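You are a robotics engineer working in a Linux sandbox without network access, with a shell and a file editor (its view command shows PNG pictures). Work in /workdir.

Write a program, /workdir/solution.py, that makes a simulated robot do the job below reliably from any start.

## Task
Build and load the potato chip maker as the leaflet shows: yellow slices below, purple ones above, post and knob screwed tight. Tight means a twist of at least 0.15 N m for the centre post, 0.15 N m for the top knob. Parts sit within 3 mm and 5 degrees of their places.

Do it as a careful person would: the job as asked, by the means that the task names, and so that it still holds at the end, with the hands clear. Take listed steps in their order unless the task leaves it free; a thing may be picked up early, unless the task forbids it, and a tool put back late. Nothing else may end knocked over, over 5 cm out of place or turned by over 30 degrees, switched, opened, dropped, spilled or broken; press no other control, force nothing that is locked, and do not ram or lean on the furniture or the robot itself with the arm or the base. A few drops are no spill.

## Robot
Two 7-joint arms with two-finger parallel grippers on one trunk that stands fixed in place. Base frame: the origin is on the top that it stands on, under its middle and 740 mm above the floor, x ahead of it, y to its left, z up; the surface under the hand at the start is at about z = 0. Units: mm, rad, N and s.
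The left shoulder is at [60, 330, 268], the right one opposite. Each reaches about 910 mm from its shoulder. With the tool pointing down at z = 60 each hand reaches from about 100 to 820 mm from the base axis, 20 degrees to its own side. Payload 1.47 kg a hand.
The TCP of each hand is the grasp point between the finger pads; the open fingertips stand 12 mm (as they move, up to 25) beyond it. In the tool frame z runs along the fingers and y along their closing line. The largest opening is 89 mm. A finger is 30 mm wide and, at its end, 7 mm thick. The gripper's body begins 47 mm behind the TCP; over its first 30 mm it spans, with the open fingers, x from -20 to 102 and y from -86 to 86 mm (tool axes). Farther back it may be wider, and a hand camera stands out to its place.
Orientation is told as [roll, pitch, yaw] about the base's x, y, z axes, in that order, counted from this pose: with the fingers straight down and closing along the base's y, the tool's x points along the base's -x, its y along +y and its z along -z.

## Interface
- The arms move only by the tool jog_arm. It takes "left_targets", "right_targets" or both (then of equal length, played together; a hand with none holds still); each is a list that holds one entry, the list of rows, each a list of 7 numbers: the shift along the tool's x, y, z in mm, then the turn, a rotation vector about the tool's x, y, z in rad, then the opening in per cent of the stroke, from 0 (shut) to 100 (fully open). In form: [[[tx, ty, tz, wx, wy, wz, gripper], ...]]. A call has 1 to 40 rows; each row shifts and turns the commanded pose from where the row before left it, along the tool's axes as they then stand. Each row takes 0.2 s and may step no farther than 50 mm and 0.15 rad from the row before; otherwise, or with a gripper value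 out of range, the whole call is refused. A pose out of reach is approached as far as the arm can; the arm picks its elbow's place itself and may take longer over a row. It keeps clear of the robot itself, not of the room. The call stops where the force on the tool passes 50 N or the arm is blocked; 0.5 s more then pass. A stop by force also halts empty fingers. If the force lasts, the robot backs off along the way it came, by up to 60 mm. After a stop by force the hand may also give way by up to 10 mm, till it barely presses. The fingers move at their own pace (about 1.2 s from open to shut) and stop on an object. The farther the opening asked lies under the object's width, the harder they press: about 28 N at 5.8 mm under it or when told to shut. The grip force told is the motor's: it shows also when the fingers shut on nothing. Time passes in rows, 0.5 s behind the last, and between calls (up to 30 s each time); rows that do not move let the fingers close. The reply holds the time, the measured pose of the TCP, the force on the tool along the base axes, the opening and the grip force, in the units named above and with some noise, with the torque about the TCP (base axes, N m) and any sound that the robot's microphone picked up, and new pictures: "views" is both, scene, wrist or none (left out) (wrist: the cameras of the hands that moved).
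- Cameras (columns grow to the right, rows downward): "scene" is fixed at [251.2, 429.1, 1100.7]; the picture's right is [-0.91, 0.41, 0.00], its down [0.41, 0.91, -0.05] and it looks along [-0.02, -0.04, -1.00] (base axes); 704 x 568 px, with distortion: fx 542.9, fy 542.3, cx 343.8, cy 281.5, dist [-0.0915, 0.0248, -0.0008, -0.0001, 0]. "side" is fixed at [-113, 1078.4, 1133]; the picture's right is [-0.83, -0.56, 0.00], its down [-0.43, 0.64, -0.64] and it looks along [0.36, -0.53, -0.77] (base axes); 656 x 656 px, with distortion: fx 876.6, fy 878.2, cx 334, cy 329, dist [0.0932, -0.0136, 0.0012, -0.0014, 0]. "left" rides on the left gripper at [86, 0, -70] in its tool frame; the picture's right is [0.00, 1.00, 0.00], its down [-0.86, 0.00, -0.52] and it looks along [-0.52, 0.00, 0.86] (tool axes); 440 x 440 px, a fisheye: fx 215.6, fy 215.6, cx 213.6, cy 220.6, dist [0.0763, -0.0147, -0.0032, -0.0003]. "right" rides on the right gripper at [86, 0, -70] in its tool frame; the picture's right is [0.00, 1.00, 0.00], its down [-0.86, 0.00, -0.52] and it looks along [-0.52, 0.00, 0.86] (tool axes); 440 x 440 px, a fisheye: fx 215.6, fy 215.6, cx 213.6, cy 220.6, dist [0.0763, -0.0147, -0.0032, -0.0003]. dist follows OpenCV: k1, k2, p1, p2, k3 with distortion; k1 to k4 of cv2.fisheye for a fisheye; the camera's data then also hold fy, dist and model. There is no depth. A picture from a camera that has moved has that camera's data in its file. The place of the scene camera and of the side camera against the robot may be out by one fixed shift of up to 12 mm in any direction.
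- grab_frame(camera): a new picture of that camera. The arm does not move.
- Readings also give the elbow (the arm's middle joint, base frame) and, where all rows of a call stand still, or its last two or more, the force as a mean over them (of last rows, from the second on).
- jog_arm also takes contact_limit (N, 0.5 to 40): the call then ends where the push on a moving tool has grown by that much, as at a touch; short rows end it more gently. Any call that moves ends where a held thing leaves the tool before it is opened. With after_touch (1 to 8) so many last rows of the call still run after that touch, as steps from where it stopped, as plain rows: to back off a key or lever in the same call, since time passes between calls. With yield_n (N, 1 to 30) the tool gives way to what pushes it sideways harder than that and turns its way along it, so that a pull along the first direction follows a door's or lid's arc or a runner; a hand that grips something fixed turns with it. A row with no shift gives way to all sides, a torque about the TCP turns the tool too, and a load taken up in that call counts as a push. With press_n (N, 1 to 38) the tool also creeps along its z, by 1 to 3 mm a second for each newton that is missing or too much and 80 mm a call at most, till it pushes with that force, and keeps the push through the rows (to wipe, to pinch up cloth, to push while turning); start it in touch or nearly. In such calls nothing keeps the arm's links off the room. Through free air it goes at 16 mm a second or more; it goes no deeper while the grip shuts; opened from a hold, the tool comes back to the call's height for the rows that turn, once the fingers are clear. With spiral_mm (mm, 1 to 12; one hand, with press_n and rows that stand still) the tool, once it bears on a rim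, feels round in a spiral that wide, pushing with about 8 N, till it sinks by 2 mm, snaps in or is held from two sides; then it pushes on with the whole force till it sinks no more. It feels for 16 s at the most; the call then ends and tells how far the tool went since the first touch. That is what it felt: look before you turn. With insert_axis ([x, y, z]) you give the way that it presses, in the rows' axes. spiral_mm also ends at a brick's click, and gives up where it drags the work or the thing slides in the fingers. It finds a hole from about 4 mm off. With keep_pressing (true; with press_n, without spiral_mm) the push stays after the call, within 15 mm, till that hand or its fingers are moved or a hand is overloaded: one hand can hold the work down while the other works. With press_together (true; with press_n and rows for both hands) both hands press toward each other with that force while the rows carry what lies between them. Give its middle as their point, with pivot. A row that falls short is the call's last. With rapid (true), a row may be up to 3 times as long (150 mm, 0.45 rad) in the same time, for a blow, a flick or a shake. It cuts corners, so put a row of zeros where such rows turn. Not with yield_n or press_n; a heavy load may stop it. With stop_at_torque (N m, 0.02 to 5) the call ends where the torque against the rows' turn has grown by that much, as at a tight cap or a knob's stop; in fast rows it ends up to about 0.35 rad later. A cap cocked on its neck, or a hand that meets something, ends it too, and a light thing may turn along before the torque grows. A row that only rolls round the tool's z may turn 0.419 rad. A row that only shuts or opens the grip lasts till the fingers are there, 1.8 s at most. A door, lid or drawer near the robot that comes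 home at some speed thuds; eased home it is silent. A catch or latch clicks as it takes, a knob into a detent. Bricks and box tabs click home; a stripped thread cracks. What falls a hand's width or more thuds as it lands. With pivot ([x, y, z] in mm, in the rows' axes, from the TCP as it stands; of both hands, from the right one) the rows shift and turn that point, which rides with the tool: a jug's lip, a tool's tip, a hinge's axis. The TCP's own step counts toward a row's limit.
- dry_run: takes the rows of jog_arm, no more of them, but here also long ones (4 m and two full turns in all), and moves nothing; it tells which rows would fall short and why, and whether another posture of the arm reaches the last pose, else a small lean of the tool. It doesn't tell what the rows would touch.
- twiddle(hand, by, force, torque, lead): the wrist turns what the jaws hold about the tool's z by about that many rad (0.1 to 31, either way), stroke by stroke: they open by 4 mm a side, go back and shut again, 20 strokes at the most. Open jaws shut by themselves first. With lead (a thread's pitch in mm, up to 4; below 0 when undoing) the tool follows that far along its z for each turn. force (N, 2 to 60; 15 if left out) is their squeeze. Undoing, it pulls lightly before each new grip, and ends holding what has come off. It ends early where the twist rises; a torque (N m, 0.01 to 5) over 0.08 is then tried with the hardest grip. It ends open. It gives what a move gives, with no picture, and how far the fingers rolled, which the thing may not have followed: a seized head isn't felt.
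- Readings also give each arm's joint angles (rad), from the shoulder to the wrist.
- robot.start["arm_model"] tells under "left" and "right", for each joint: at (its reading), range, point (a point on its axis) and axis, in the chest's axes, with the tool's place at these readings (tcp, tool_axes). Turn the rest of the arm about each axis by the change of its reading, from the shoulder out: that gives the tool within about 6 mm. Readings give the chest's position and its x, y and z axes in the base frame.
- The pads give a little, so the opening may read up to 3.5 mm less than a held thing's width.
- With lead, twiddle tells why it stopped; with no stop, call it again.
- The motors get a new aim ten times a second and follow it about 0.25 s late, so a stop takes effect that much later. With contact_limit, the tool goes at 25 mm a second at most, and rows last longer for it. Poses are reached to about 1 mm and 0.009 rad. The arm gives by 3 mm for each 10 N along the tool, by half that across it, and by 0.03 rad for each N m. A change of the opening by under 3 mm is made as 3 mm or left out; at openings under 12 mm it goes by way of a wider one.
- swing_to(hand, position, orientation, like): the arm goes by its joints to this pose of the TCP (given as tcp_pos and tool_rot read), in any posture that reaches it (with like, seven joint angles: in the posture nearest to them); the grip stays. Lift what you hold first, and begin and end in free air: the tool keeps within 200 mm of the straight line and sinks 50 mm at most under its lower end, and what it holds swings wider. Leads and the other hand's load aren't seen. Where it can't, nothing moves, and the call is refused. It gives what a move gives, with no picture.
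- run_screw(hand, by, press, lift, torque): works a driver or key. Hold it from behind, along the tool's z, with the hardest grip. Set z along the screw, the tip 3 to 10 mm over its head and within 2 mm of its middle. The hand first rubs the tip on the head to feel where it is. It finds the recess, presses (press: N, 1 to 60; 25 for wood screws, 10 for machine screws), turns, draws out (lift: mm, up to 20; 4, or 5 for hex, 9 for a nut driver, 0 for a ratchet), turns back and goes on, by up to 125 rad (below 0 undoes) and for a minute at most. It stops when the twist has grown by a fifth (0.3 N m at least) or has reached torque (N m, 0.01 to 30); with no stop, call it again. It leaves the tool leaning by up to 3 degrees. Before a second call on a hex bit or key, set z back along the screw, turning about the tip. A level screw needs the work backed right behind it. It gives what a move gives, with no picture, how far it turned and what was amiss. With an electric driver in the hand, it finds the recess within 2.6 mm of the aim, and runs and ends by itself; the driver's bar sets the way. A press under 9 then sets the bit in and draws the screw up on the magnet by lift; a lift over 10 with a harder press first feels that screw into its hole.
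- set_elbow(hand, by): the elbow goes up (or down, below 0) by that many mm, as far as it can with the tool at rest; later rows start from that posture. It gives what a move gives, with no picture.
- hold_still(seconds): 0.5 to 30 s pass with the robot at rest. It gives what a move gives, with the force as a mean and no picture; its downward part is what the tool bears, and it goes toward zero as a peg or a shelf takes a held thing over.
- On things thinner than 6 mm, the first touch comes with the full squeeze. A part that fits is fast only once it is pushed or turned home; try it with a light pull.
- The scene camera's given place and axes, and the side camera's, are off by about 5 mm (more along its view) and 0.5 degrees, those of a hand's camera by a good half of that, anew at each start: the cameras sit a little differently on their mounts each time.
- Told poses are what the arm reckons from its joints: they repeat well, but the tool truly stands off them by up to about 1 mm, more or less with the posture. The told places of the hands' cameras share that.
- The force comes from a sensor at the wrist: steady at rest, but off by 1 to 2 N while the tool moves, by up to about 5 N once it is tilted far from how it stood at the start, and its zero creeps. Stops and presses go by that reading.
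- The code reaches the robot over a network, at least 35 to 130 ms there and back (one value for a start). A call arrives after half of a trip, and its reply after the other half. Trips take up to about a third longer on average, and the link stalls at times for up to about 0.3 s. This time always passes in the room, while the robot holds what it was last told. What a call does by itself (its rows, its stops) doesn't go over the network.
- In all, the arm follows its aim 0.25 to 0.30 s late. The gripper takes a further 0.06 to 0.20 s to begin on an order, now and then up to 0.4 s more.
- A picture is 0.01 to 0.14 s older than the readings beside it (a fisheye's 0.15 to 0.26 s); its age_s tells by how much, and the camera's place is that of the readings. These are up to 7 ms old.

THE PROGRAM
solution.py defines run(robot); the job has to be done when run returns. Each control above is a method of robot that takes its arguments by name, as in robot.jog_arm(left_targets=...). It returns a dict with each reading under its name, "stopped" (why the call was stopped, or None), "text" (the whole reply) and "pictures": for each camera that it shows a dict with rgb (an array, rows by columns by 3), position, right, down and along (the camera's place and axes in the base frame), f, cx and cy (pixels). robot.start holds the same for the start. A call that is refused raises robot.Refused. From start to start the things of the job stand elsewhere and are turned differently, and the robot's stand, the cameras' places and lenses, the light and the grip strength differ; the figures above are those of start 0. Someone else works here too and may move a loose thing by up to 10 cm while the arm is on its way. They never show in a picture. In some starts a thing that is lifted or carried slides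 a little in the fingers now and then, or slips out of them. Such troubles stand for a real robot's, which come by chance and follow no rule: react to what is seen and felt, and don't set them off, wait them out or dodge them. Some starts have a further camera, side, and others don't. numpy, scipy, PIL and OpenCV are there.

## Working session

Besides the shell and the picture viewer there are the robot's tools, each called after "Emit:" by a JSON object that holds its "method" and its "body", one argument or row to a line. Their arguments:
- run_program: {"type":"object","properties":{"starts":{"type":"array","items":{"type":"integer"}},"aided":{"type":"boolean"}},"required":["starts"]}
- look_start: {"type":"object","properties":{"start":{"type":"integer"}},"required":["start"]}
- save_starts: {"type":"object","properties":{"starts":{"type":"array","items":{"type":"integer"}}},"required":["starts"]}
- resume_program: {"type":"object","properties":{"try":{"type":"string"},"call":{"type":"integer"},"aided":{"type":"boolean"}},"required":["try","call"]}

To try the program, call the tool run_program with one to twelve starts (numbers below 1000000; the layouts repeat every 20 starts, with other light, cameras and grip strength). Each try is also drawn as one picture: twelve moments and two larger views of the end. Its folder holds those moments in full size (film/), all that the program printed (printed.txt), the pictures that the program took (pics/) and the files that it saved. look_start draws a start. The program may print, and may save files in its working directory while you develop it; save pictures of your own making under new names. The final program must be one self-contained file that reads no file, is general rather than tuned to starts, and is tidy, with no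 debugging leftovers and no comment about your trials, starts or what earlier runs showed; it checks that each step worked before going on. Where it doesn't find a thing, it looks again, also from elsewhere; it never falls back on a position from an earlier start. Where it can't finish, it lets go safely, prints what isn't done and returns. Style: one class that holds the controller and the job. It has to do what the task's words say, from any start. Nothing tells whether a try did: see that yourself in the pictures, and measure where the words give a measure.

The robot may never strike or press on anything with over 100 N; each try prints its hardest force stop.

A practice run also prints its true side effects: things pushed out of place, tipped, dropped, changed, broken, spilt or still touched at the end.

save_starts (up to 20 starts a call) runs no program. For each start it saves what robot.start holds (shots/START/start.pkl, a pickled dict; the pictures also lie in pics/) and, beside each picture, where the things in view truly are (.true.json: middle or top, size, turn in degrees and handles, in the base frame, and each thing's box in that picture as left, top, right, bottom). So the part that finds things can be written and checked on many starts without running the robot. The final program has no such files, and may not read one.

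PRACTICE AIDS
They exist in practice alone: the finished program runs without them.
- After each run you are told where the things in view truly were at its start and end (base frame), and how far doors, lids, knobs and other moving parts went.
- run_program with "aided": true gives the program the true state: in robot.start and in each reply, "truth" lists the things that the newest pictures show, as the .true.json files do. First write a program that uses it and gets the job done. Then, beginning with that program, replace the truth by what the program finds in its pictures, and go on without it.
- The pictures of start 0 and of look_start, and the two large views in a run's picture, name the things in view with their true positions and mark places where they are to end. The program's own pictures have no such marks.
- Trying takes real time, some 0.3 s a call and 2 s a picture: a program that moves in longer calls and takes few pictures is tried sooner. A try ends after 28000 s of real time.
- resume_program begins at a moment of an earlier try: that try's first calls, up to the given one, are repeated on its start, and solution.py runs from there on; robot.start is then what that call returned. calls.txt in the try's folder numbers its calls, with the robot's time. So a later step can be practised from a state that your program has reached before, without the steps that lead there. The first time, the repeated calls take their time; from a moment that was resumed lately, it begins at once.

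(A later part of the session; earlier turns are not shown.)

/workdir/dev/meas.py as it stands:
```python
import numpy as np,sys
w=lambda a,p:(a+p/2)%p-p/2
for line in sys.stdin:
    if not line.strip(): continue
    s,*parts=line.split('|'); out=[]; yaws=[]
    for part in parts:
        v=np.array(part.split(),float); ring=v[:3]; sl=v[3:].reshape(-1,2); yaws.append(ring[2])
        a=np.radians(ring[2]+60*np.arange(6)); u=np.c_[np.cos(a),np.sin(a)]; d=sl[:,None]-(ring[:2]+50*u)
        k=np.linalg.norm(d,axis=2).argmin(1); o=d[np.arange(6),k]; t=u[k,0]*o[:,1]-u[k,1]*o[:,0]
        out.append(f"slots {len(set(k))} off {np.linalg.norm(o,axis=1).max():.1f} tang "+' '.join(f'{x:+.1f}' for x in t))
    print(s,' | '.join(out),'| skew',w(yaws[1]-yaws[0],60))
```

Emit:
{"method": "run_program", "body": {
  "starts": [1020,1021,1022,1023,1024,1025,1026,1027,1028,1029]
}}

```text
start 1020: the program ran to its end; ended at 887 s after 555 calls; force stops 0; side effects: none; picture: runs/135_start1020/film.png
truly, at the start (base frame, mm): drip dish middle [322.0, 311.0, 21.0], turned 58.0 degrees; slotted ring middle [239.0, -54.0, 13.0], turned -89.0 degrees; yellow potato slice middle [214.0, 578.0, 28.0], turned -93.0 degrees; yellow potato slice middle [258.0, 576.0, 28.0], turned -93.0 degrees; yellow potato slice middle [302.0, 574.0, 28.0], turned -93.0 degrees; yellow potato slice middle [345.0, 571.0, 28.0], turned -93.0 degrees; yellow potato slice middle [389.0, 569.0, 28.0], turned -93.0 degrees; yellow potato slice middle [433.0, 567.0, 28.0], turned -93.0 degrees; slotted ring middle [389.0, 37.0, 13.0], turned -89.0 degrees; purple potato slice middle [218.0, 658.0, 28.0], turned -93.0 degrees; purple potato slice middle [262.0, 656.0, 28.0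], turned -93.0 degrees; purple potato slice middle [306.0, 654.0, 28.0], turned -93.0 degrees; purple potato slice middle [350.0, 651.0, 28.0], turned -93.0 degrees; purple potato slice middle [394.0, 649.0, 28.0], turned -93.0 degrees; purple potato slice middle [438.0, 646.0, 28.0], turned -93.0 degrees; centre post middle [405.0, -93.0, 49.0], turned 91.0 degrees
truly, at the end (base frame, mm): drip dish middle [322.0, 311.0, 21.0], turned 58.0 degrees; slotted ring middle [322.0, 310.0, 19.0], turned -34.0 degrees; yellow potato slice middle [365.0, 282.0, 35.0], turned 146.0 degrees; yellow potato slice middle [368.0, 333.0, 35.0], turned -154.0 degrees; yellow potato slice middle [326.0, 361.0, 35.0], turned -94.0 degrees; yellow potato slice middle [319.0, 259.0, 35.0], turned 86.0 degrees; yellow potato slice middle [282.0, 337.0, 35.0], turned 146.0 degrees; yellow potato slice middle [279.0, 289.0, 35.0], turned -154.0 degrees; slotted ring middle [321.0, 310.0, 95.0], turned -33.0 degrees; purple potato slice middle [364.0, 282.0, 111.0], turned 147.0 degrees; purple potato slice middle [367.0, 333.0, 111.0], turned -153.0 degrees; purple potato slice middle [318.0, 259.0, 111.0], turned 87.0 degrees; purple potato slice middle [324.0, 362.0, 111.0], turned -93.0 degrees; purple potato slice middle [276.0, 288.0, 111.0], turned -154.0 degrees; purple potato slice middle [280.0, 337.0, 111.0], turned 147.0 degrees; centre post middle [322.0, 311.0, 72.0], turned 140.0 degrees
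The post is tight at 0.39 N m.
The knob is tight at 0.32 N m.

start 1021: the program ran to its end; ended at 957 s after 590 calls; force stops 0; side effects: none; picture: runs/135_start1021/film.png
truly, at the start (base frame, mm): drip dish middle [347.0, 353.0, 21.0], turned 86.0 degrees; slotted ring middle [247.0, -131.0, 13.0], turned -84.0 degrees; yellow potato slice middle [212.0, 646.0, 28.0], turned -104.0 degrees; yellow potato slice middle [255.0, 636.0, 28.0], turned -104.0 degrees; yellow potato slice middle [298.0, 625.0, 28.0], turned -104.0 degrees; yellow potato slice middle [340.0, 614.0, 28.0], turned -104.0 degrees; yellow potato slice middle [383.0, 603.0, 28.0], turned -104.0 degrees; yellow potato slice middle [426.0, 593.0, 28.0], turned -104.0 degrees; slotted ring middle [387.0, -26.0, 13.0], turned -84.0 degrees; purple potato slice middle [232.0, 724.0, 28.0], turned -104.0 degrees; purple potato slice middle [275.0, 713.0, 28.0], turned -104.0 degrees; purple potato slice middle [317.0, 703.0, 28.0], turned -104.0 degrees; purple potato slice middle [360.0, 692.0, 28.0], turned -104.0 degrees; purple potato slice middle [403.0, 681.0, 28.0], turned -104.0 degrees; purple potato slice middle [445.0, 670.0, 28.0], turned -104.0 degrees; centre post middle [415.0, -154.0, 49.0], turned 96.0 degrees
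truly, at the end (base frame, mm): drip dish middle [346.0, 353.0, 21.0], turned 86.0 degrees; slotted ring middle [347.0, 353.0, 95.0], turned -22.0 degrees; yellow potato slice middle [393.0, 333.0, 35.0], turned 156.0 degrees; yellow potato slice middle [388.0, 384.0, 35.0], turned -143.0 degrees; yellow potato slice middle [353.0, 303.0, 35.0], turned 96.0 degrees; yellow potato slice middle [342.0, 404.0, 35.0], turned -85.0 degrees; yellow potato slice middle [307.0, 325.0, 35.0], turned -144.0 degrees; yellow potato slice middle [303.0, 373.0, 35.0], turned 156.0 degrees; slotted ring middle [347.0, 353.0, 19.0], turned -24.0 degrees; purple potato slice middle [395.0, 334.0, 111.0], turned 158.0 degrees; purple potato slice middle [387.0, 385.0, 111.0], turned -142.0 degrees; purple potato slice middle [354.0, 303.0, 111.0], turned 98.0 degrees; purple potato slice middle [340.0, 404.0, 111.0], turned -82.0 degrees; purple potato slice middle [307.0, 323.0, 111.0], turned -142.0 degrees; purple potato slice middle [302.0, 372.0, 111.0], turned 158.0 degrees; centre post middle [346.0, 353.0, 72.0], turned 131.0 degrees
The post is tight at 0.39 N m.
The knob is tight at 0.35 N m.

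start 1022: the program ran to its end; ended at 945 s after 590 calls; force stops 0; side effects: none; picture: runs/135_start1022/film.png
truly, at the start (base frame, mm): drip dish middle [326.0, -33.0, 21.0], turned -166.0 degrees; slotted ring middle [243.0, -446.0, 13.0], turned -79.0 degrees; yellow potato slice middle [217.0, 249.0, 28.0], turned -85.0 degrees; yellow potato slice middle [261.0, 252.0, 28.0], turned -85.0 degrees; yellow potato slice middle [305.0, 256.0, 28.0], turned -85.0 degrees; yellow potato slice middle [349.0, 260.0, 28.0], turned -85.0 degrees; yellow potato slice middle [393.0, 263.0, 28.0], turned -85.0 degrees; yellow potato slice middle [436.0, 267.0, 28.0], turned -85.0 degrees; slotted ring middle [373.0, -328.0, 13.0], turned -79.0 degrees; purple potato slice middle [210.0, 328.0, 28.0], turned -85.0 degrees; purple potato slice middle [254.0, 332.0, 28.0], turned -85.0 degrees; purple potato slice middle [298.0, 336.0, 28.0], turned -85.0 degrees; purple potato slice middle [342.0, 339.0, 28.0], turned -85.0 degrees; purple potato slice middle [386.0, 343.0, 28.0], turned -85.0 degrees; purple potato slice middle [430.0, 347.0, 28.0], turned -85.0 degrees; centre post middle [413.0, -453.0, 49.0], turned 101.0 degrees
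truly, at the end (base frame, mm): drip dish middle [326.0, -33.0, 21.0], turned -166.0 degrees; slotted ring middle [326.0, -32.0, 19.0], turned 37.0 degrees; yellow potato slice middle [333.0, -80.0, 35.0], turned -82.0 degrees; yellow potato slice middle [374.0, -52.0, 35.0], turned -23.0 degrees; yellow potato slice middle [285.0, -63.0, 35.0], turned 37.0 degrees; yellow potato slice middle [364.0, -2.0, 35.0], turned 37.0 degrees; yellow potato slice middle [279.0, -11.0, 35.0], turned -23.0 degrees; yellow potato slice middle [320.0, 19.0, 35.0], turned -83.0 degrees; slotted ring middle [327.0, -33.0, 95.0], turned -20.0 degrees; purple potato slice middle [335.0, -83.0, 111.0], turned 100.0 degrees; purple potato slice middle [374.0, -50.0, 111.0], turned -20.0 degrees; purple potato slice middle [287.0, -66.0, 111.0], turned 40.0 degrees; purple potato slice middle [364.0, -1.0, 111.0], turned 40.0 degrees; purple potato slice middle [278.0, -15.0, 111.0], turned -20.0 degrees; purple potato slice middle [317.0, 18.0, 111.0], turned -80.0 degrees; centre post middle [326.0, -33.0, 72.0], turned -178.0 degrees
The post is tight at 0.39 N m.
The knob is tight at 0.28 N m.

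start 1023: the program ran to its end; ended at 883 s after 564 calls; force stops 0; side effects: none; picture: runs/135_start1023/film.png
truly, at the start (base frame, mm): drip dish middle [284.0, 331.0, 21.0], turned -132.0 degrees; slotted ring middle [180.0, -161.0, 13.0], turned -89.0 degrees; yellow potato slice middle [178.0, 624.0, 28.0], turned -96.0 degrees; yellow potato slice middle [222.0, 619.0, 28.0], turned -96.0 degrees; yellow potato slice middle [266.0, 615.0, 28.0], turned -96.0 degrees; yellow potato slice middle [309.0, 610.0, 28.0], turned -96.0 degrees; yellow potato slice middle [353.0, 606.0, 28.0], turned -96.0 degrees; yellow potato slice middle [397.0, 601.0, 28.0], turned -96.0 degrees; slotted ring middle [329.0, -68.0, 13.0], turned -89.0 degrees; purple potato slice middle [186.0, 703.0, 28.0], turned -96.0 degrees; purple potato slice middle [230.0, 699.0, 28.0], turned -96.0 degrees; purple potato slice middle [274.0, 694.0, 28.0], turned -96.0 degrees; purple potato slice middle [318.0, 690.0, 28.0], turned -96.0 degrees; purple potato slice middle [361.0, 685.0, 28.0], turned -96.0 degrees; purple potato slice middle [405.0, 681.0, 28.0], turned -96.0 degrees; centre post middle [346.0, -198.0, 49.0], turned 91.0 degrees
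truly, at the end (base frame, mm): drip dish middle [284.0, 332.0, 21.0], turned -132.0 degrees; slotted ring middle [285.0, 331.0, 19.0], turned -29.0 degrees; yellow potato slice middle [329.0, 307.0, 35.0], turned 151.0 degrees; yellow potato slice middle [329.0, 357.0, 35.0], turned -150.0 degrees; yellow potato slice middle [286.0, 280.0, 35.0], turned 91.0 degrees; yellow potato slice middle [285.0, 382.0, 35.0], turned -89.0 degrees; yellow potato slice middle [241.0, 305.0, 35.0], turned -149.0 degrees; yellow potato slice middle [241.0, 357.0, 35.0], turned 151.0 degrees; slotted ring middle [285.0, 331.0, 95.0], turned -29.0 degrees; purple potato slice middle [331.0, 307.0, 111.0], turned 151.0 degrees; purple potato slice middle [329.0, 358.0, 111.0], turned -148.0 degrees; purple potato slice middle [286.0, 280.0, 111.0], turned 92.0 degrees; purple potato slice middle [284.0, 383.0, 111.0], turned -89.0 degrees; purple potato slice middle [244.0, 306.0, 111.0], turned -149.0 degrees; purple potato slice middle [243.0, 355.0, 111.0], turned 151.0 degrees; centre post middle [284.0, 332.0, 72.0], turned 137.0 degrees
The post is tight at 0.29 N m.
The knob is tight at 0.33 N m.

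start 1024: the program ran to its end; ended at 979 s after 605 calls; force stops 0; side effects: none; picture: runs/135_start1024/film.png
truly, at the start (base frame, mm): drip dish middle [342.0, 1.0, 21.0], turned -159.0 degrees; slotted ring middle [269.0, -412.0, 13.0], turned -92.0 degrees; yellow potato slice middle [224.0, 361.0, 28.0], turned -108.0 degrees; yellow potato slice middle [266.0, 347.0, 28.0], turned -108.0 degrees; yellow potato slice middle [308.0, 334.0, 28.0], turned -108.0 degrees; yellow potato slice middle [350.0, 321.0, 28.0], turned -108.0 degrees; yellow potato slice middle [392.0, 307.0, 28.0], turned -108.0 degrees; yellow potato slice middle [433.0, 294.0, 28.0], turned -108.0 degrees; slotted ring middle [422.0, -327.0, 13.0], turned -92.0 degrees; purple potato slice middle [248.0, 437.0, 28.0], turned -108.0 degrees; purple potato slice middle [290.0, 424.0, 28.0], turned -108.0 degrees; purple potato slice middle [332.0, 410.0, 28.0], turned -108.0 degrees; purple potato slice middle [374.0, 397.0, 28.0], turned -108.0 degrees; purple potato slice middle [416.0, 383.0, 28.0], turned -108.0 degrees; purple potato slice middle [458.0, 370.0, 28.0], turned -108.0 degrees; centre post middle [432.0, -458.0, 49.0], turned 88.0 degrees
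truly, at the end (base frame, mm): drip dish middle [342.0, 1.0, 21.0], turned -159.0 degrees; slotted ring middle [342.0, 1.0, 95.0], turned -19.0 degrees; yellow potato slice middle [387.0, -15.0, 35.0], turned 161.0 degrees; yellow potato slice middle [351.0, -47.0, 35.0], turned 101.0 degrees; yellow potato slice middle [304.0, -32.0, 35.0], turned 41.0 degrees; yellow potato slice middle [381.0, 34.0, 35.0], turned -139.0 degrees; yellow potato slice middle [332.0, 49.0, 35.0], turned 101.0 degrees; yellow potato slice middle [296.0, 17.0, 35.0], turned 161.0 degrees; slotted ring middle [342.0, 1.0, 19.0], turned -19.0 degrees; purple potato slice middle [351.0, -47.0, 111.0], turned 102.0 degrees; purple potato slice middle [390.0, -15.0, 111.0], turned 161.0 degrees; purple potato slice middle [304.0, -33.0, 111.0], turned 41.0 degrees; purple potato slice middle [380.0, 34.0, 111.0], turned -138.0 degrees; purple potato slice middle [295.0, 16.0, 111.0], turned 161.0 degrees; purple potato slice middle [333.0, 49.0, 111.0], turned 101.0 degrees; centre post middle [342.0, 1.0, 72.0], turned 168.0 degrees
The post is tight at 0.30 N m.
The knob is tight at 0.31 N m.

start 1025: the program ran to its end; ended at 891 s after 572 calls; force stops 0; side effects: none; picture: runs/135_start1025/film.png
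truly, at the start (base frame, mm): drip dish middle [281.0, 147.0, 21.0], turned 54.0 degrees; slotted ring middle [234.0, -209.0, 13.0], turned -93.0 degrees; yellow potato slice middle [173.0, 512.0, 28.0], turned -98.0 degrees; yellow potato slice middle [217.0, 506.0, 28.0], turned -98.0 degrees; yellow potato slice middle [261.0, 500.0, 28.0], turned -98.0 degrees; yellow potato slice middle [304.0, 494.0, 28.0], turned -98.0 degrees; yellow potato slice middle [348.0, 488.0, 28.0], turned -98.0 degrees; yellow potato slice middle [391.0, 482.0, 28.0], turned -98.0 degrees; slotted ring middle [390.0, -128.0, 13.0], turned -93.0 degrees; purple potato slice middle [184.0, 591.0, 28.0], turned -98.0 degrees; purple potato slice middle [228.0, 585.0, 28.0], turned -98.0 degrees; purple potato slice middle [271.0, 579.0, 28.0], turned -98.0 degrees; purple potato slice middle [315.0, 573.0, 28.0], turned -98.0 degrees; purple potato slice middle [359.0, 567.0, 28.0], turned -98.0 degrees; purple potato slice middle [402.0, 561.0, 28.0], turned -98.0 degrees; centre post middle [397.0, -259.0, 49.0], turned 87.0 degrees
truly, at the end (base frame, mm): drip dish middle [281.0, 147.0, 21.0], turned 53.0 degrees; slotted ring middle [280.0, 147.0, 95.0], turned -68.0 degrees; yellow potato slice middle [299.0, 102.0, 35.0], turned 111.0 degrees; yellow potato slice middle [331.0, 140.0, 35.0], turned 171.0 degrees; yellow potato slice middle [250.0, 108.0, 35.0], turned 51.0 degrees; yellow potato slice middle [313.0, 188.0, 35.0], turned -129.0 degrees; yellow potato slice middle [233.0, 155.0, 35.0], turned 171.0 degrees; yellow potato slice middle [264.0, 193.0, 35.0], turned 111.0 degrees; slotted ring middle [281.0, 148.0, 19.0], turned -69.0 degrees; purple potato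 slice middle [300.0, 101.0, 111.0], turned 113.0 degrees; purple potato slice middle [331.0, 141.0, 111.0], turned 172.0 degrees; purple potato slice middle [250.0, 107.0, 111.0], turned 52.0 degrees; purple potato slice middle [311.0, 188.0, 111.0], turned -128.0 degrees; purple potato slice middle [231.0, 154.0, 111.0], turned 172.0 degrees; purple potato slice middle [262.0, 192.0, 111.0], turned 112.0 degrees; centre post middle [281.0, 147.0, 72.0], turned 136.0 degrees
The post is tight at 0.30 N m.
The knob is tight at 0.30 N m.

start 1026: the program ran to its end; ended at 958 s after 597 calls; force stops 0; side effects: none; picture: runs/135_start1026/film.png
truly, at the start (base frame, mm): drip dish middle [289.0, -122.0, 21.0], turned 165.0 degrees; slotted ring middle [158.0, -586.0, 13.0], turned -104.0 degrees; yellow potato slice middle [190.0, 77.0, 28.0], turned -92.0 degrees; yellow potato slice middle [234.0, 75.0, 28.0], turned -92.0 degrees; yellow potato slice middle [278.0, 74.0, 28.0], turned -92.0 degrees; yellow potato slice middle [322.0, 73.0, 28.0], turned -92.0 degrees; yellow potato slice middle [366.0, 72.0, 28.0], turned -92.0 degrees; yellow potato slice middle [410.0, 71.0, 28.0], turned -92.0 degrees; slotted ring middle [325.0, -535.0, 13.0], turned -104.0 degrees; purple potato slice middle [192.0, 157.0, 28.0], turned -92.0 degrees; purple potato slice middle [236.0, 155.0, 28.0], turned -92.0 degrees; purple potato slice middle [280.0, 154.0, 28.0], turned -92.0 degrees; purple potato slice middle [324.0, 153.0, 28.0], turned -92.0 degrees; purple potato slice middle [368.0, 152.0, 28.0], turned -92.0 degrees; purple potato slice middle [412.0, 151.0, 28.0], turned -92.0 degrees; centre post middle [308.0, -665.0,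 49.0], turned 76.0 degrees
truly, at the end (base frame, mm): drip dish middle [289.0, -122.0, 21.0], turned 165.0 degrees; slotted ring middle [289.0, -121.0, 19.0], turned 28.0 degrees; yellow potato slice middle [287.0, -170.0, 35.0], turned -92.0 degrees; yellow potato slice middle [330.0, -147.0, 35.0], turned -32.0 degrees; yellow potato slice middle [243.0, -145.0, 35.0], turned 28.0 degrees; yellow potato slice middle [332.0, -99.0, 35.0], turned 27.0 degrees; yellow potato slice middle [246.0, -94.0, 35.0], turned -32.0 degrees; yellow potato slice middle [291.0, -70.0, 35.0], turned -92.0 degrees; slotted ring middle [288.0, -121.0, 95.0], turned -32.0 degrees; purple potato slice middle [287.0, -172.0, 111.0], turned -93.0 degrees; purple potato slice middle [329.0, -147.0, 111.0], turned -32.0 degrees; purple potato slice middle [243.0, -145.0, 111.0], turned 27.0 degrees; purple potato slice middle [331.0, -98.0, 111.0], turned 27.0 degrees; purple potato slice middle [245.0, -93.0, 111.0], turned -33.0 degrees; purple potato slice middle [291.0, -70.0, 111.0], turned -92.0 degrees; centre post middle [289.0, -122.0, 72.0], turned 142.0 degrees
The post is tight at 0.32 N m.
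The knob is tight at 0.34 N m.

start 1027: the program ran to its end; ended at 964 s after 604 calls; force stops 0; side effects: none; picture: runs/135_start1027/film.png
truly, at the start (base frame, mm): drip dish middle [338.0, -75.0, 21.0], turned -14.0 degrees; slotted ring middle [259.0, -514.0, 13.0], turned -85.0 degrees; yellow potato slice middle [215.0, 209.0, 28.0], turned -83.0 degrees; yellow potato slice middle [259.0, 215.0, 28.0], turned -83.0 degrees; yellow potato slice middle [302.0, 220.0, 28.0], turned -83.0 degrees; yellow potato slice middle [346.0, 226.0, 28.0], turned -83.0 degrees; yellow potato slice middle [390.0, 231.0, 28.0], turned -83.0 degrees; yellow potato slice middle [433.0, 236.0, 28.0], turned -83.0 degrees; slotted ring middle [401.0, -411.0, 13.0], turned -85.0 degrees; purple potato slice middle [205.0, 289.0, 28.0], turned -83.0 degrees; purple potato slice middle [249.0, 294.0, 28.0], turned -83.0 degrees; purple potato slice middle [292.0, 299.0, 28.0], turned -83.0 degrees; purple potato slice middle [336.0, 305.0, 28.0], turned -83.0 degrees; purple potato slice middle [380.0, 310.0, 28.0], turned -83.0 degrees; purple potato slice middle [423.0, 316.0, 28.0], turned -83.0 degrees; centre post middle [427.0, -540.0, 49.0], turned 95.0 degrees
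truly, at the end (base frame, mm): drip dish middle [338.0, -74.0, 21.0], turned -14.0 degrees; slotted ring middle [338.0, -73.0, 19.0], turned 38.0 degrees; yellow potato slice middle [345.0, -124.0, 35.0], turned -82.0 degrees; yellow potato slice middle [384.0, -91.0, 35.0], turned -22.0 degrees; yellow potato slice middle [298.0, -104.0, 35.0], turned 38.0 degrees; yellow potato slice middle [377.0, -43.0, 35.0], turned 37.0 degrees; yellow potato slice middle [291.0, -53.0, 35.0], turned -23.0 degrees; yellow potato slice middle [331.0, -24.0, 35.0], turned -83.0 degrees; slotted ring middle [338.0, -73.0, 95.0], turned -22.0 degrees; purple potato slice middle [345.0, -124.0, 111.0], turned 98.0 degrees; purple potato slice middle [384.0, -93.0, 111.0], turned -22.0 degrees; purple potato slice middle [297.0, -105.0, 111.0], turned 38.0 degrees; purple potato slice middle [377.0, -44.0, 111.0], turned 38.0 degrees; purple potato slice middle [290.0, -54.0, 111.0], turned -22.0 degrees; purple potato slice middle [331.0, -22.0, 111.0], turned -82.0 degrees; centre post middle [338.0, -74.0, 72.0], turned 145.0 degrees
The post is tight at 0.33 N m.
The knob is tight at 0.29 N m.

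start 1028: the program ran to its end; ended at 1132 s after 710 calls; force stops 0; side effects: none; picture: runs/135_start1028/film.png
truly, at the start (base frame, mm): drip dish middle [330.0, -1.0, 21.0], turned 86.0 degrees; slotted ring middle [234.0, -375.0, 13.0], turned -87.0 degrees; yellow potato slice middle [245.0, 340.0, 28.0], turned -82.0 degrees; yellow potato slice middle [289.0, 346.0, 28.0], turned -82.0 degrees; yellow potato slice middle [332.0, 352.0, 28.0], turned -82.0 degrees; yellow potato slice middle [376.0, 358.0, 28.0], turned -82.0 degrees; yellow potato slice middle [419.0, 364.0, 28.0], turned -82.0 degrees; yellow potato slice middle [463.0, 369.0, 28.0], turned -82.0 degrees; slotted ring middle [380.0, -278.0, 13.0], turned -87.0 degrees; purple potato slice middle [234.0, 419.0, 28.0], turned -82.0 degrees; purple potato slice middle [278.0, 425.0, 28.0], turned -82.0 degrees; purple potato slice middle [321.0, 431.0, 28.0], turned -82.0 degrees; purple potato slice middle [365.0, 437.0, 28.0], turned -82.0 degrees; purple potato slice middle [409.0, 443.0, 28.0], turned -82.0 degrees; purple potato slice middle [452.0, 449.0, 28.0], turned -82.0 degrees; centre post middle [401.0, -407.0, 49.0], turned 93.0 degrees
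truly, at the end (base frame, mm): drip dish middle [330.0, -1.0, 21.0], turned 86.0 degrees; slotted ring middle [329.0, -2.0, 19.0], turned -20.0 degrees; yellow potato slice middle [337.0, -52.0, 35.0], turned 101.0 degrees; yellow potato slice middle [375.0, -18.0, 35.0], turned -19.0 degrees; yellow potato slice middle [291.0, -33.0, 35.0], turned -140.0 degrees; yellow potato slice middle [366.0, 29.0, 35.0], turned 39.0 degrees; yellow potato slice middle [320.0, 48.0, 35.0], turned -80.0 degrees; yellow potato slice middle [281.0, 15.0, 35.0], turned -20.0 degrees; slotted ring middle [330.0, -2.0, 95.0], turned -21.0 degrees; purple potato slice middle [339.0, -53.0, 111.0], turned 100.0 degrees; purple potato slice middle [378.0, -19.0, 111.0], turned 159.0 degrees; purple potato slice middle [369.0, 31.0, 111.0], turned -141.0 degrees; purple potato slice middle [291.0, -34.0, 111.0], turned 39.0 degrees; purple potato slice middle [323.0, 47.0, 111.0], turned 99.0 degrees; purple potato slice middle [285.0, 16.0, 111.0], turned 159.0 degrees; centre post middle [330.0, -1.0, 72.0], turned 142.0 degrees
The post is tight at 0.34 N m.
The knob is tight at 0.32 N m.

start 1029: the program ran to its end; ended at 920 s after 576 calls; force stops 0; side effects: none; picture: runs/135_start1029/film.png
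truly, at the start (base frame, mm): drip dish middle [357.0, 194.0, 21.0], turned -19.0 degrees; slotted ring middle [270.0, -244.0, 13.0], turned -100.0 degrees; yellow potato slice middle [226.0, 488.0, 28.0], turned -101.0 degrees; yellow potato slice middle [269.0, 480.0, 28.0], turned -101.0 degrees; yellow potato slice middle [312.0, 471.0, 28.0], turned -101.0 degrees; yellow potato slice middle [355.0, 463.0, 28.0], turned -101.0 degrees; yellow potato slice middle [399.0, 455.0, 28.0], turned -101.0 degrees; yellow potato slice middle [442.0, 447.0, 28.0], turned -101.0 degrees; slotted ring middle [434.0, -183.0, 13.0], turned -100.0 degrees; purple potato slice middle [241.0, 566.0, 28.0], turned -101.0 degrees; purple potato slice middle [284.0, 558.0, 28.0], turned -101.0 degrees; purple potato slice middle [327.0, 550.0, 28.0], turned -101.0 degrees; purple potato slice middle [370.0, 542.0, 28.0], turned -101.0 degrees; purple potato slice middle [413.0, 533.0, 28.0], turned -101.0 degrees; purple potato slice middle [457.0, 525.0, 28.0], turned -101.0 degrees; centre post middle [425.0, -313.0, 49.0], turned 80.0 degrees
truly, at the end (base frame, mm): drip dish middle [357.0, 194.0, 21.0], turned -19.0 degrees; slotted ring middle [357.0, 194.0, 95.0], turned -52.0 degrees; yellow potato slice middle [388.0, 153.0, 35.0], turned 127.0 degrees; yellow potato slice middle [408.0, 200.0, 35.0], turned -173.0 degrees; yellow potato slice middle [337.0, 147.0, 35.0], turned 67.0 degrees; yellow potato slice middle [378.0, 239.0, 35.0], turned -114.0 degrees; yellow potato slice middle [309.0, 188.0, 35.0], turned -173.0 degrees; yellow potato slice middle [329.0, 233.0, 35.0], turned 127.0 degrees; slotted ring middle [357.0, 193.0, 19.0], turned -54.0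 degrees; purple potato slice middle [389.0, 153.0, 111.0], turned 128.0 degrees; purple potato slice middle [408.0, 201.0, 111.0], turned -172.0 degrees; purple potato slice middle [338.0, 146.0, 111.0], turned 68.0 degrees; purple potato slice middle [376.0, 242.0, 111.0], turned -113.0 degrees; purple potato slice middle [309.0, 187.0, 111.0], turned -172.0 degrees; purple potato slice middle [326.0, 232.0, 111.0], turned 127.0 degrees; centre post middle [357.0, 194.0, 72.0], turned 129.0 degrees
The post is tight at 0.28 N m.
The knob is tight at 0.29 N m.
```

```bash
cd /workdir && python3 dev/meas.py <<'EOF'
1020|322 310 -34 365 282 368 333 326 361 319 259 282 337 279 289|321 310 -33 364 282 367 333 318 259 324 362 276 288 280 337
1021|347 353 -24 393 333 388 384 353 303 342 404 307 325 303 373|347 353 -22 395 334 387 385 354 303 340 404 307 323 302 372
1022|326 -32 37 333 -80 374 -52 285 -63 364 -2 279 -11 320 19|327 -33 -20 335 -83 374 -50 287 -66 364 -1 278 -15 317 18
1023|285 331 -29 329 307 329 357 286 280 285 382 241 305 241 357|285 331 -29 331 307 329 358 286 280 284 383 244 306 243 355
1024|342 1 -19 387 -15 351 -47 304 -32 381 34 332 49 296 17|342 1 -19 351 -47 390 -15 304 -33 380 34 295 16 333 49
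1025|281 148 -69 299 102 331 140 250 108 313 188 233 155 264 193|280 147 -68 300 101 331 141 250 107 311 188 231 154 262 192
1026|289 -121 28 287 -170 330 -147 243 -145 332 -99 246 -94 291 -70|288 -121 -32 287 -172 329 -147 243 -145 331 -98 245 -93 291 -70
1027|338 -73 38 345 -124 384 -91 298 -104 377 -43 291 -53 331 -24|338 -73 -22 345 -124 384 -93 297 -105 377 -44 290 -54 331 -22
1028|329 -2 -20 337 -52 375 -18 291 -33 366 29 320 48 281 15|330 -2 -21 339 -53 378 -19 369 31 291 -34 323 47 285 16
1029|357 193 -54 388 153 408 200 337 147 378 239 309 188 329 233|357 194 -52 389 153 408 201 338 146 376 242 309 187 326 232
EOF
for s in 1020 1021 1022 1023 1024 1025 1026 1027 1028 1029; do echo "== $s"; cat runs/135_start$s/printed.txt; done
```

```text
1020 slots 6 off 2.1 tang +0.8 +0.5 -0.4 +0.6 -0.0 +0.0 | slots 6 off 2.1 tang -0.1 -0.4 -0.3 -0.3 -0.8 -0.3 | skew 1.0
1021 slots 6 off 1.7 tang +0.4 +1.0 +0.7 -0.4 -0.9 -0.4 | slots 6 off 1.7 tang +0.4 +0.6 -0.0 -0.2 -1.0 -0.8 | skew 2.0
1022 slots 6 off 2.0 tang +1.1 +0.3 +0.1 +1.1 -1.0 -0.3 | slots 6 off 2.2 tang -0.8 +0.1 -0.4 +0.7 -0.2 +1.0 | skew 3.0
1023 slots 6 off 1.8 tang +0.3 -0.4 +0.1 -0.9 -0.4 -1.4 | slots 6 off 2.3 tang +1.3 +0.5 +0.1 +0.1 +0.3 -0.6 | skew 0.0
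1024 slots 6 off 2.3 tang -0.5 -0.3 -0.0 -0.7 +0.7 -0.2 | slots 6 off 1.3 tang -0.3 +0.5 +0.7 -0.0 +1.1 -0.3 | skew 0.0
1025 slots 6 off 1.9 tang +0.3 -0.1 +1.1 +0.3 +0.6 -0.3 | slots 6 off 1.8 tang +1.3 +1.2 +1.0 +0.8 -0.1 -0.2 | skew 1.0
1026 slots 6 off 1.9 tang -0.3 -0.3 -0.4 -0.8 -0.1 -0.2 | slots 6 off 1.6 tang +0.8 -0.3 +0.1 +0.1 -1.0 -1.2 | skew 0.0
1027 slots 6 off 1.5 tang -0.2 +0.5 -0.2 -0.4 -0.9 +0.1 | slots 6 off 2.0 tang -0.2 -1.3 -0.0 -1.2 +0.4 -0.2 | skew 0.0
1028 slots 6 off 1.7 tang -0.8 +0.7 -0.7 -0.0 +0.2 +0.4 | slots 6 off 2.0 tang +0.9 +1.3 +1.1 +0.3 -0.8 -0.7 | skew -1.0
1029 slots 6 off 2.2 tang +1.6 +1.6 +0.4 -0.5 -0.0 -0.9 | slots 6 off 2.0 tang -0.0 -0.2 +0.4 +0.4 +0.3 +1.0 | skew 2.0
== 1020
The post is tight at 0.39 N m.
The knob is tight at 0.32 N m.
== 1021
The post is tight at 0.39 N m.
The knob is tight at 0.35 N m.
== 1022
The post is tight at 0.39 N m.
The knob is tight at 0.28 N m.
== 1023
The post is tight at 0.29 N m.
The knob is tight at 0.33 N m.
== 1024
The post is tight at 0.30 N m.
The knob is tight at 0.31 N m.
== 1025
The post is tight at 0.30 N m.
The knob is tight at 0.30 N m.
== 1026
The post is tight at 0.32 N m.
The knob is tight at 0.34 N m.
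== 1027
The post is tight at 0.33 N m.
The knob is tight at 0.29 N m.
== 1028
The post is tight at 0.34 N m.
The knob is tight at 0.32 N m.
== 1029
The post is tight at 0.28 N m.
The knob is tight at 0.29 N m.
```

View /workdir/runs/135_start1028/film.png

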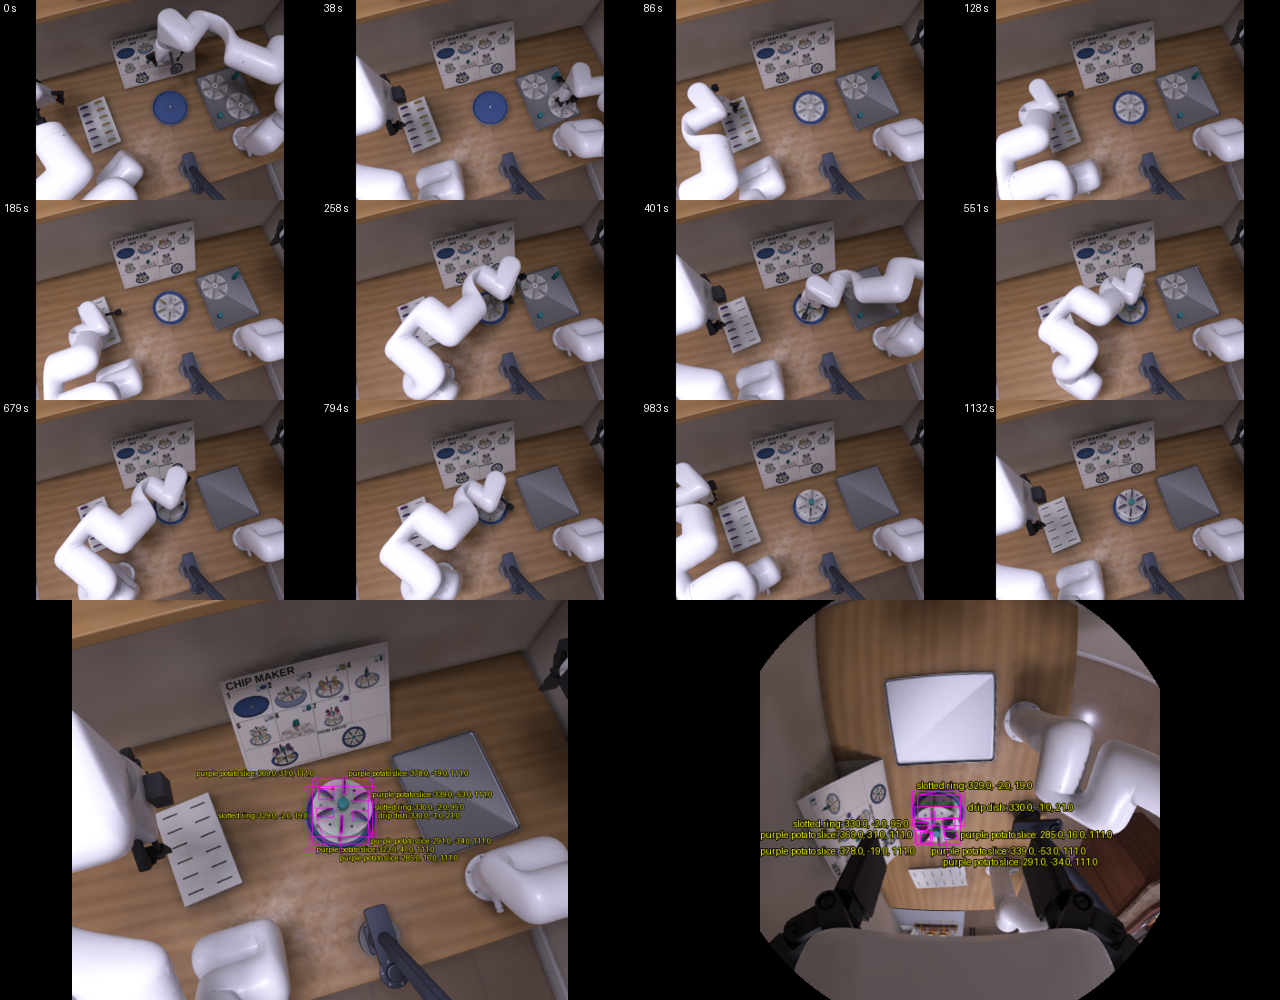

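```bash
cd /workdir && ls runs/135_start1028 | head; awk '{print substr($0,1,150)}' runs/135_start1028/calls.txt | sed -n '1,12p'; echo ...; grep -c . runs/135_start1028/calls.txt; for s in 1020 1021 1022 1023 1024 1025 1026 1027 1028 1029; do echo "$s press_n calls: $(grep -c press_n runs/135_start$s/calls.txt)  swing: $(grep -c swing_to runs/135_start$s/calls.txt) limit: $(grep -c contact_limit runs/135_start$s/calls.txt) pics: $(ls runs/135_start$s/pics/*.png | wc -l)"; done
```

```text
calls.txt
film
film.png
pics
printed.txt
solution.py
1 0.8 s jog_arm
2 1.8 s jog_arm
3 7.2 s swing_to
4 9.0 s swing_to
5 10.9 s swing_to
6 14.1 s swing_to
7 14.9 s jog_arm
8 17.6 s swing_to
9 18.6 s swing_to
10 20.6 s swing_to
11 22.5 s swing_to
12 24.2 s swing_to
...
710
1020 press_n calls: 0  swing: 56 limit: 0 pics: 69
1021 press_n calls: 0  swing: 68 limit: 0 pics: 71
1022 press_n calls: 0  swing: 89 limit: 0 pics: 71
1023 press_n calls: 0  swing: 56 limit: 0 pics: 69
1024 press_n calls: 0  swing: 89 limit: 0 pics: 71
1025 press_n calls: 0  swing: 76 limit: 0 pics: 69
1026 press_n calls: 0  swing: 88 limit: 0 pics: 69
1027 press_n calls: 0  swing: 89 limit: 0 pics: 70
1028 press_n calls: 0  swing: 95 limit: 0 pics: 83
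1029 press_n calls: 0  swing: 79 limit: 0 pics: 71
```

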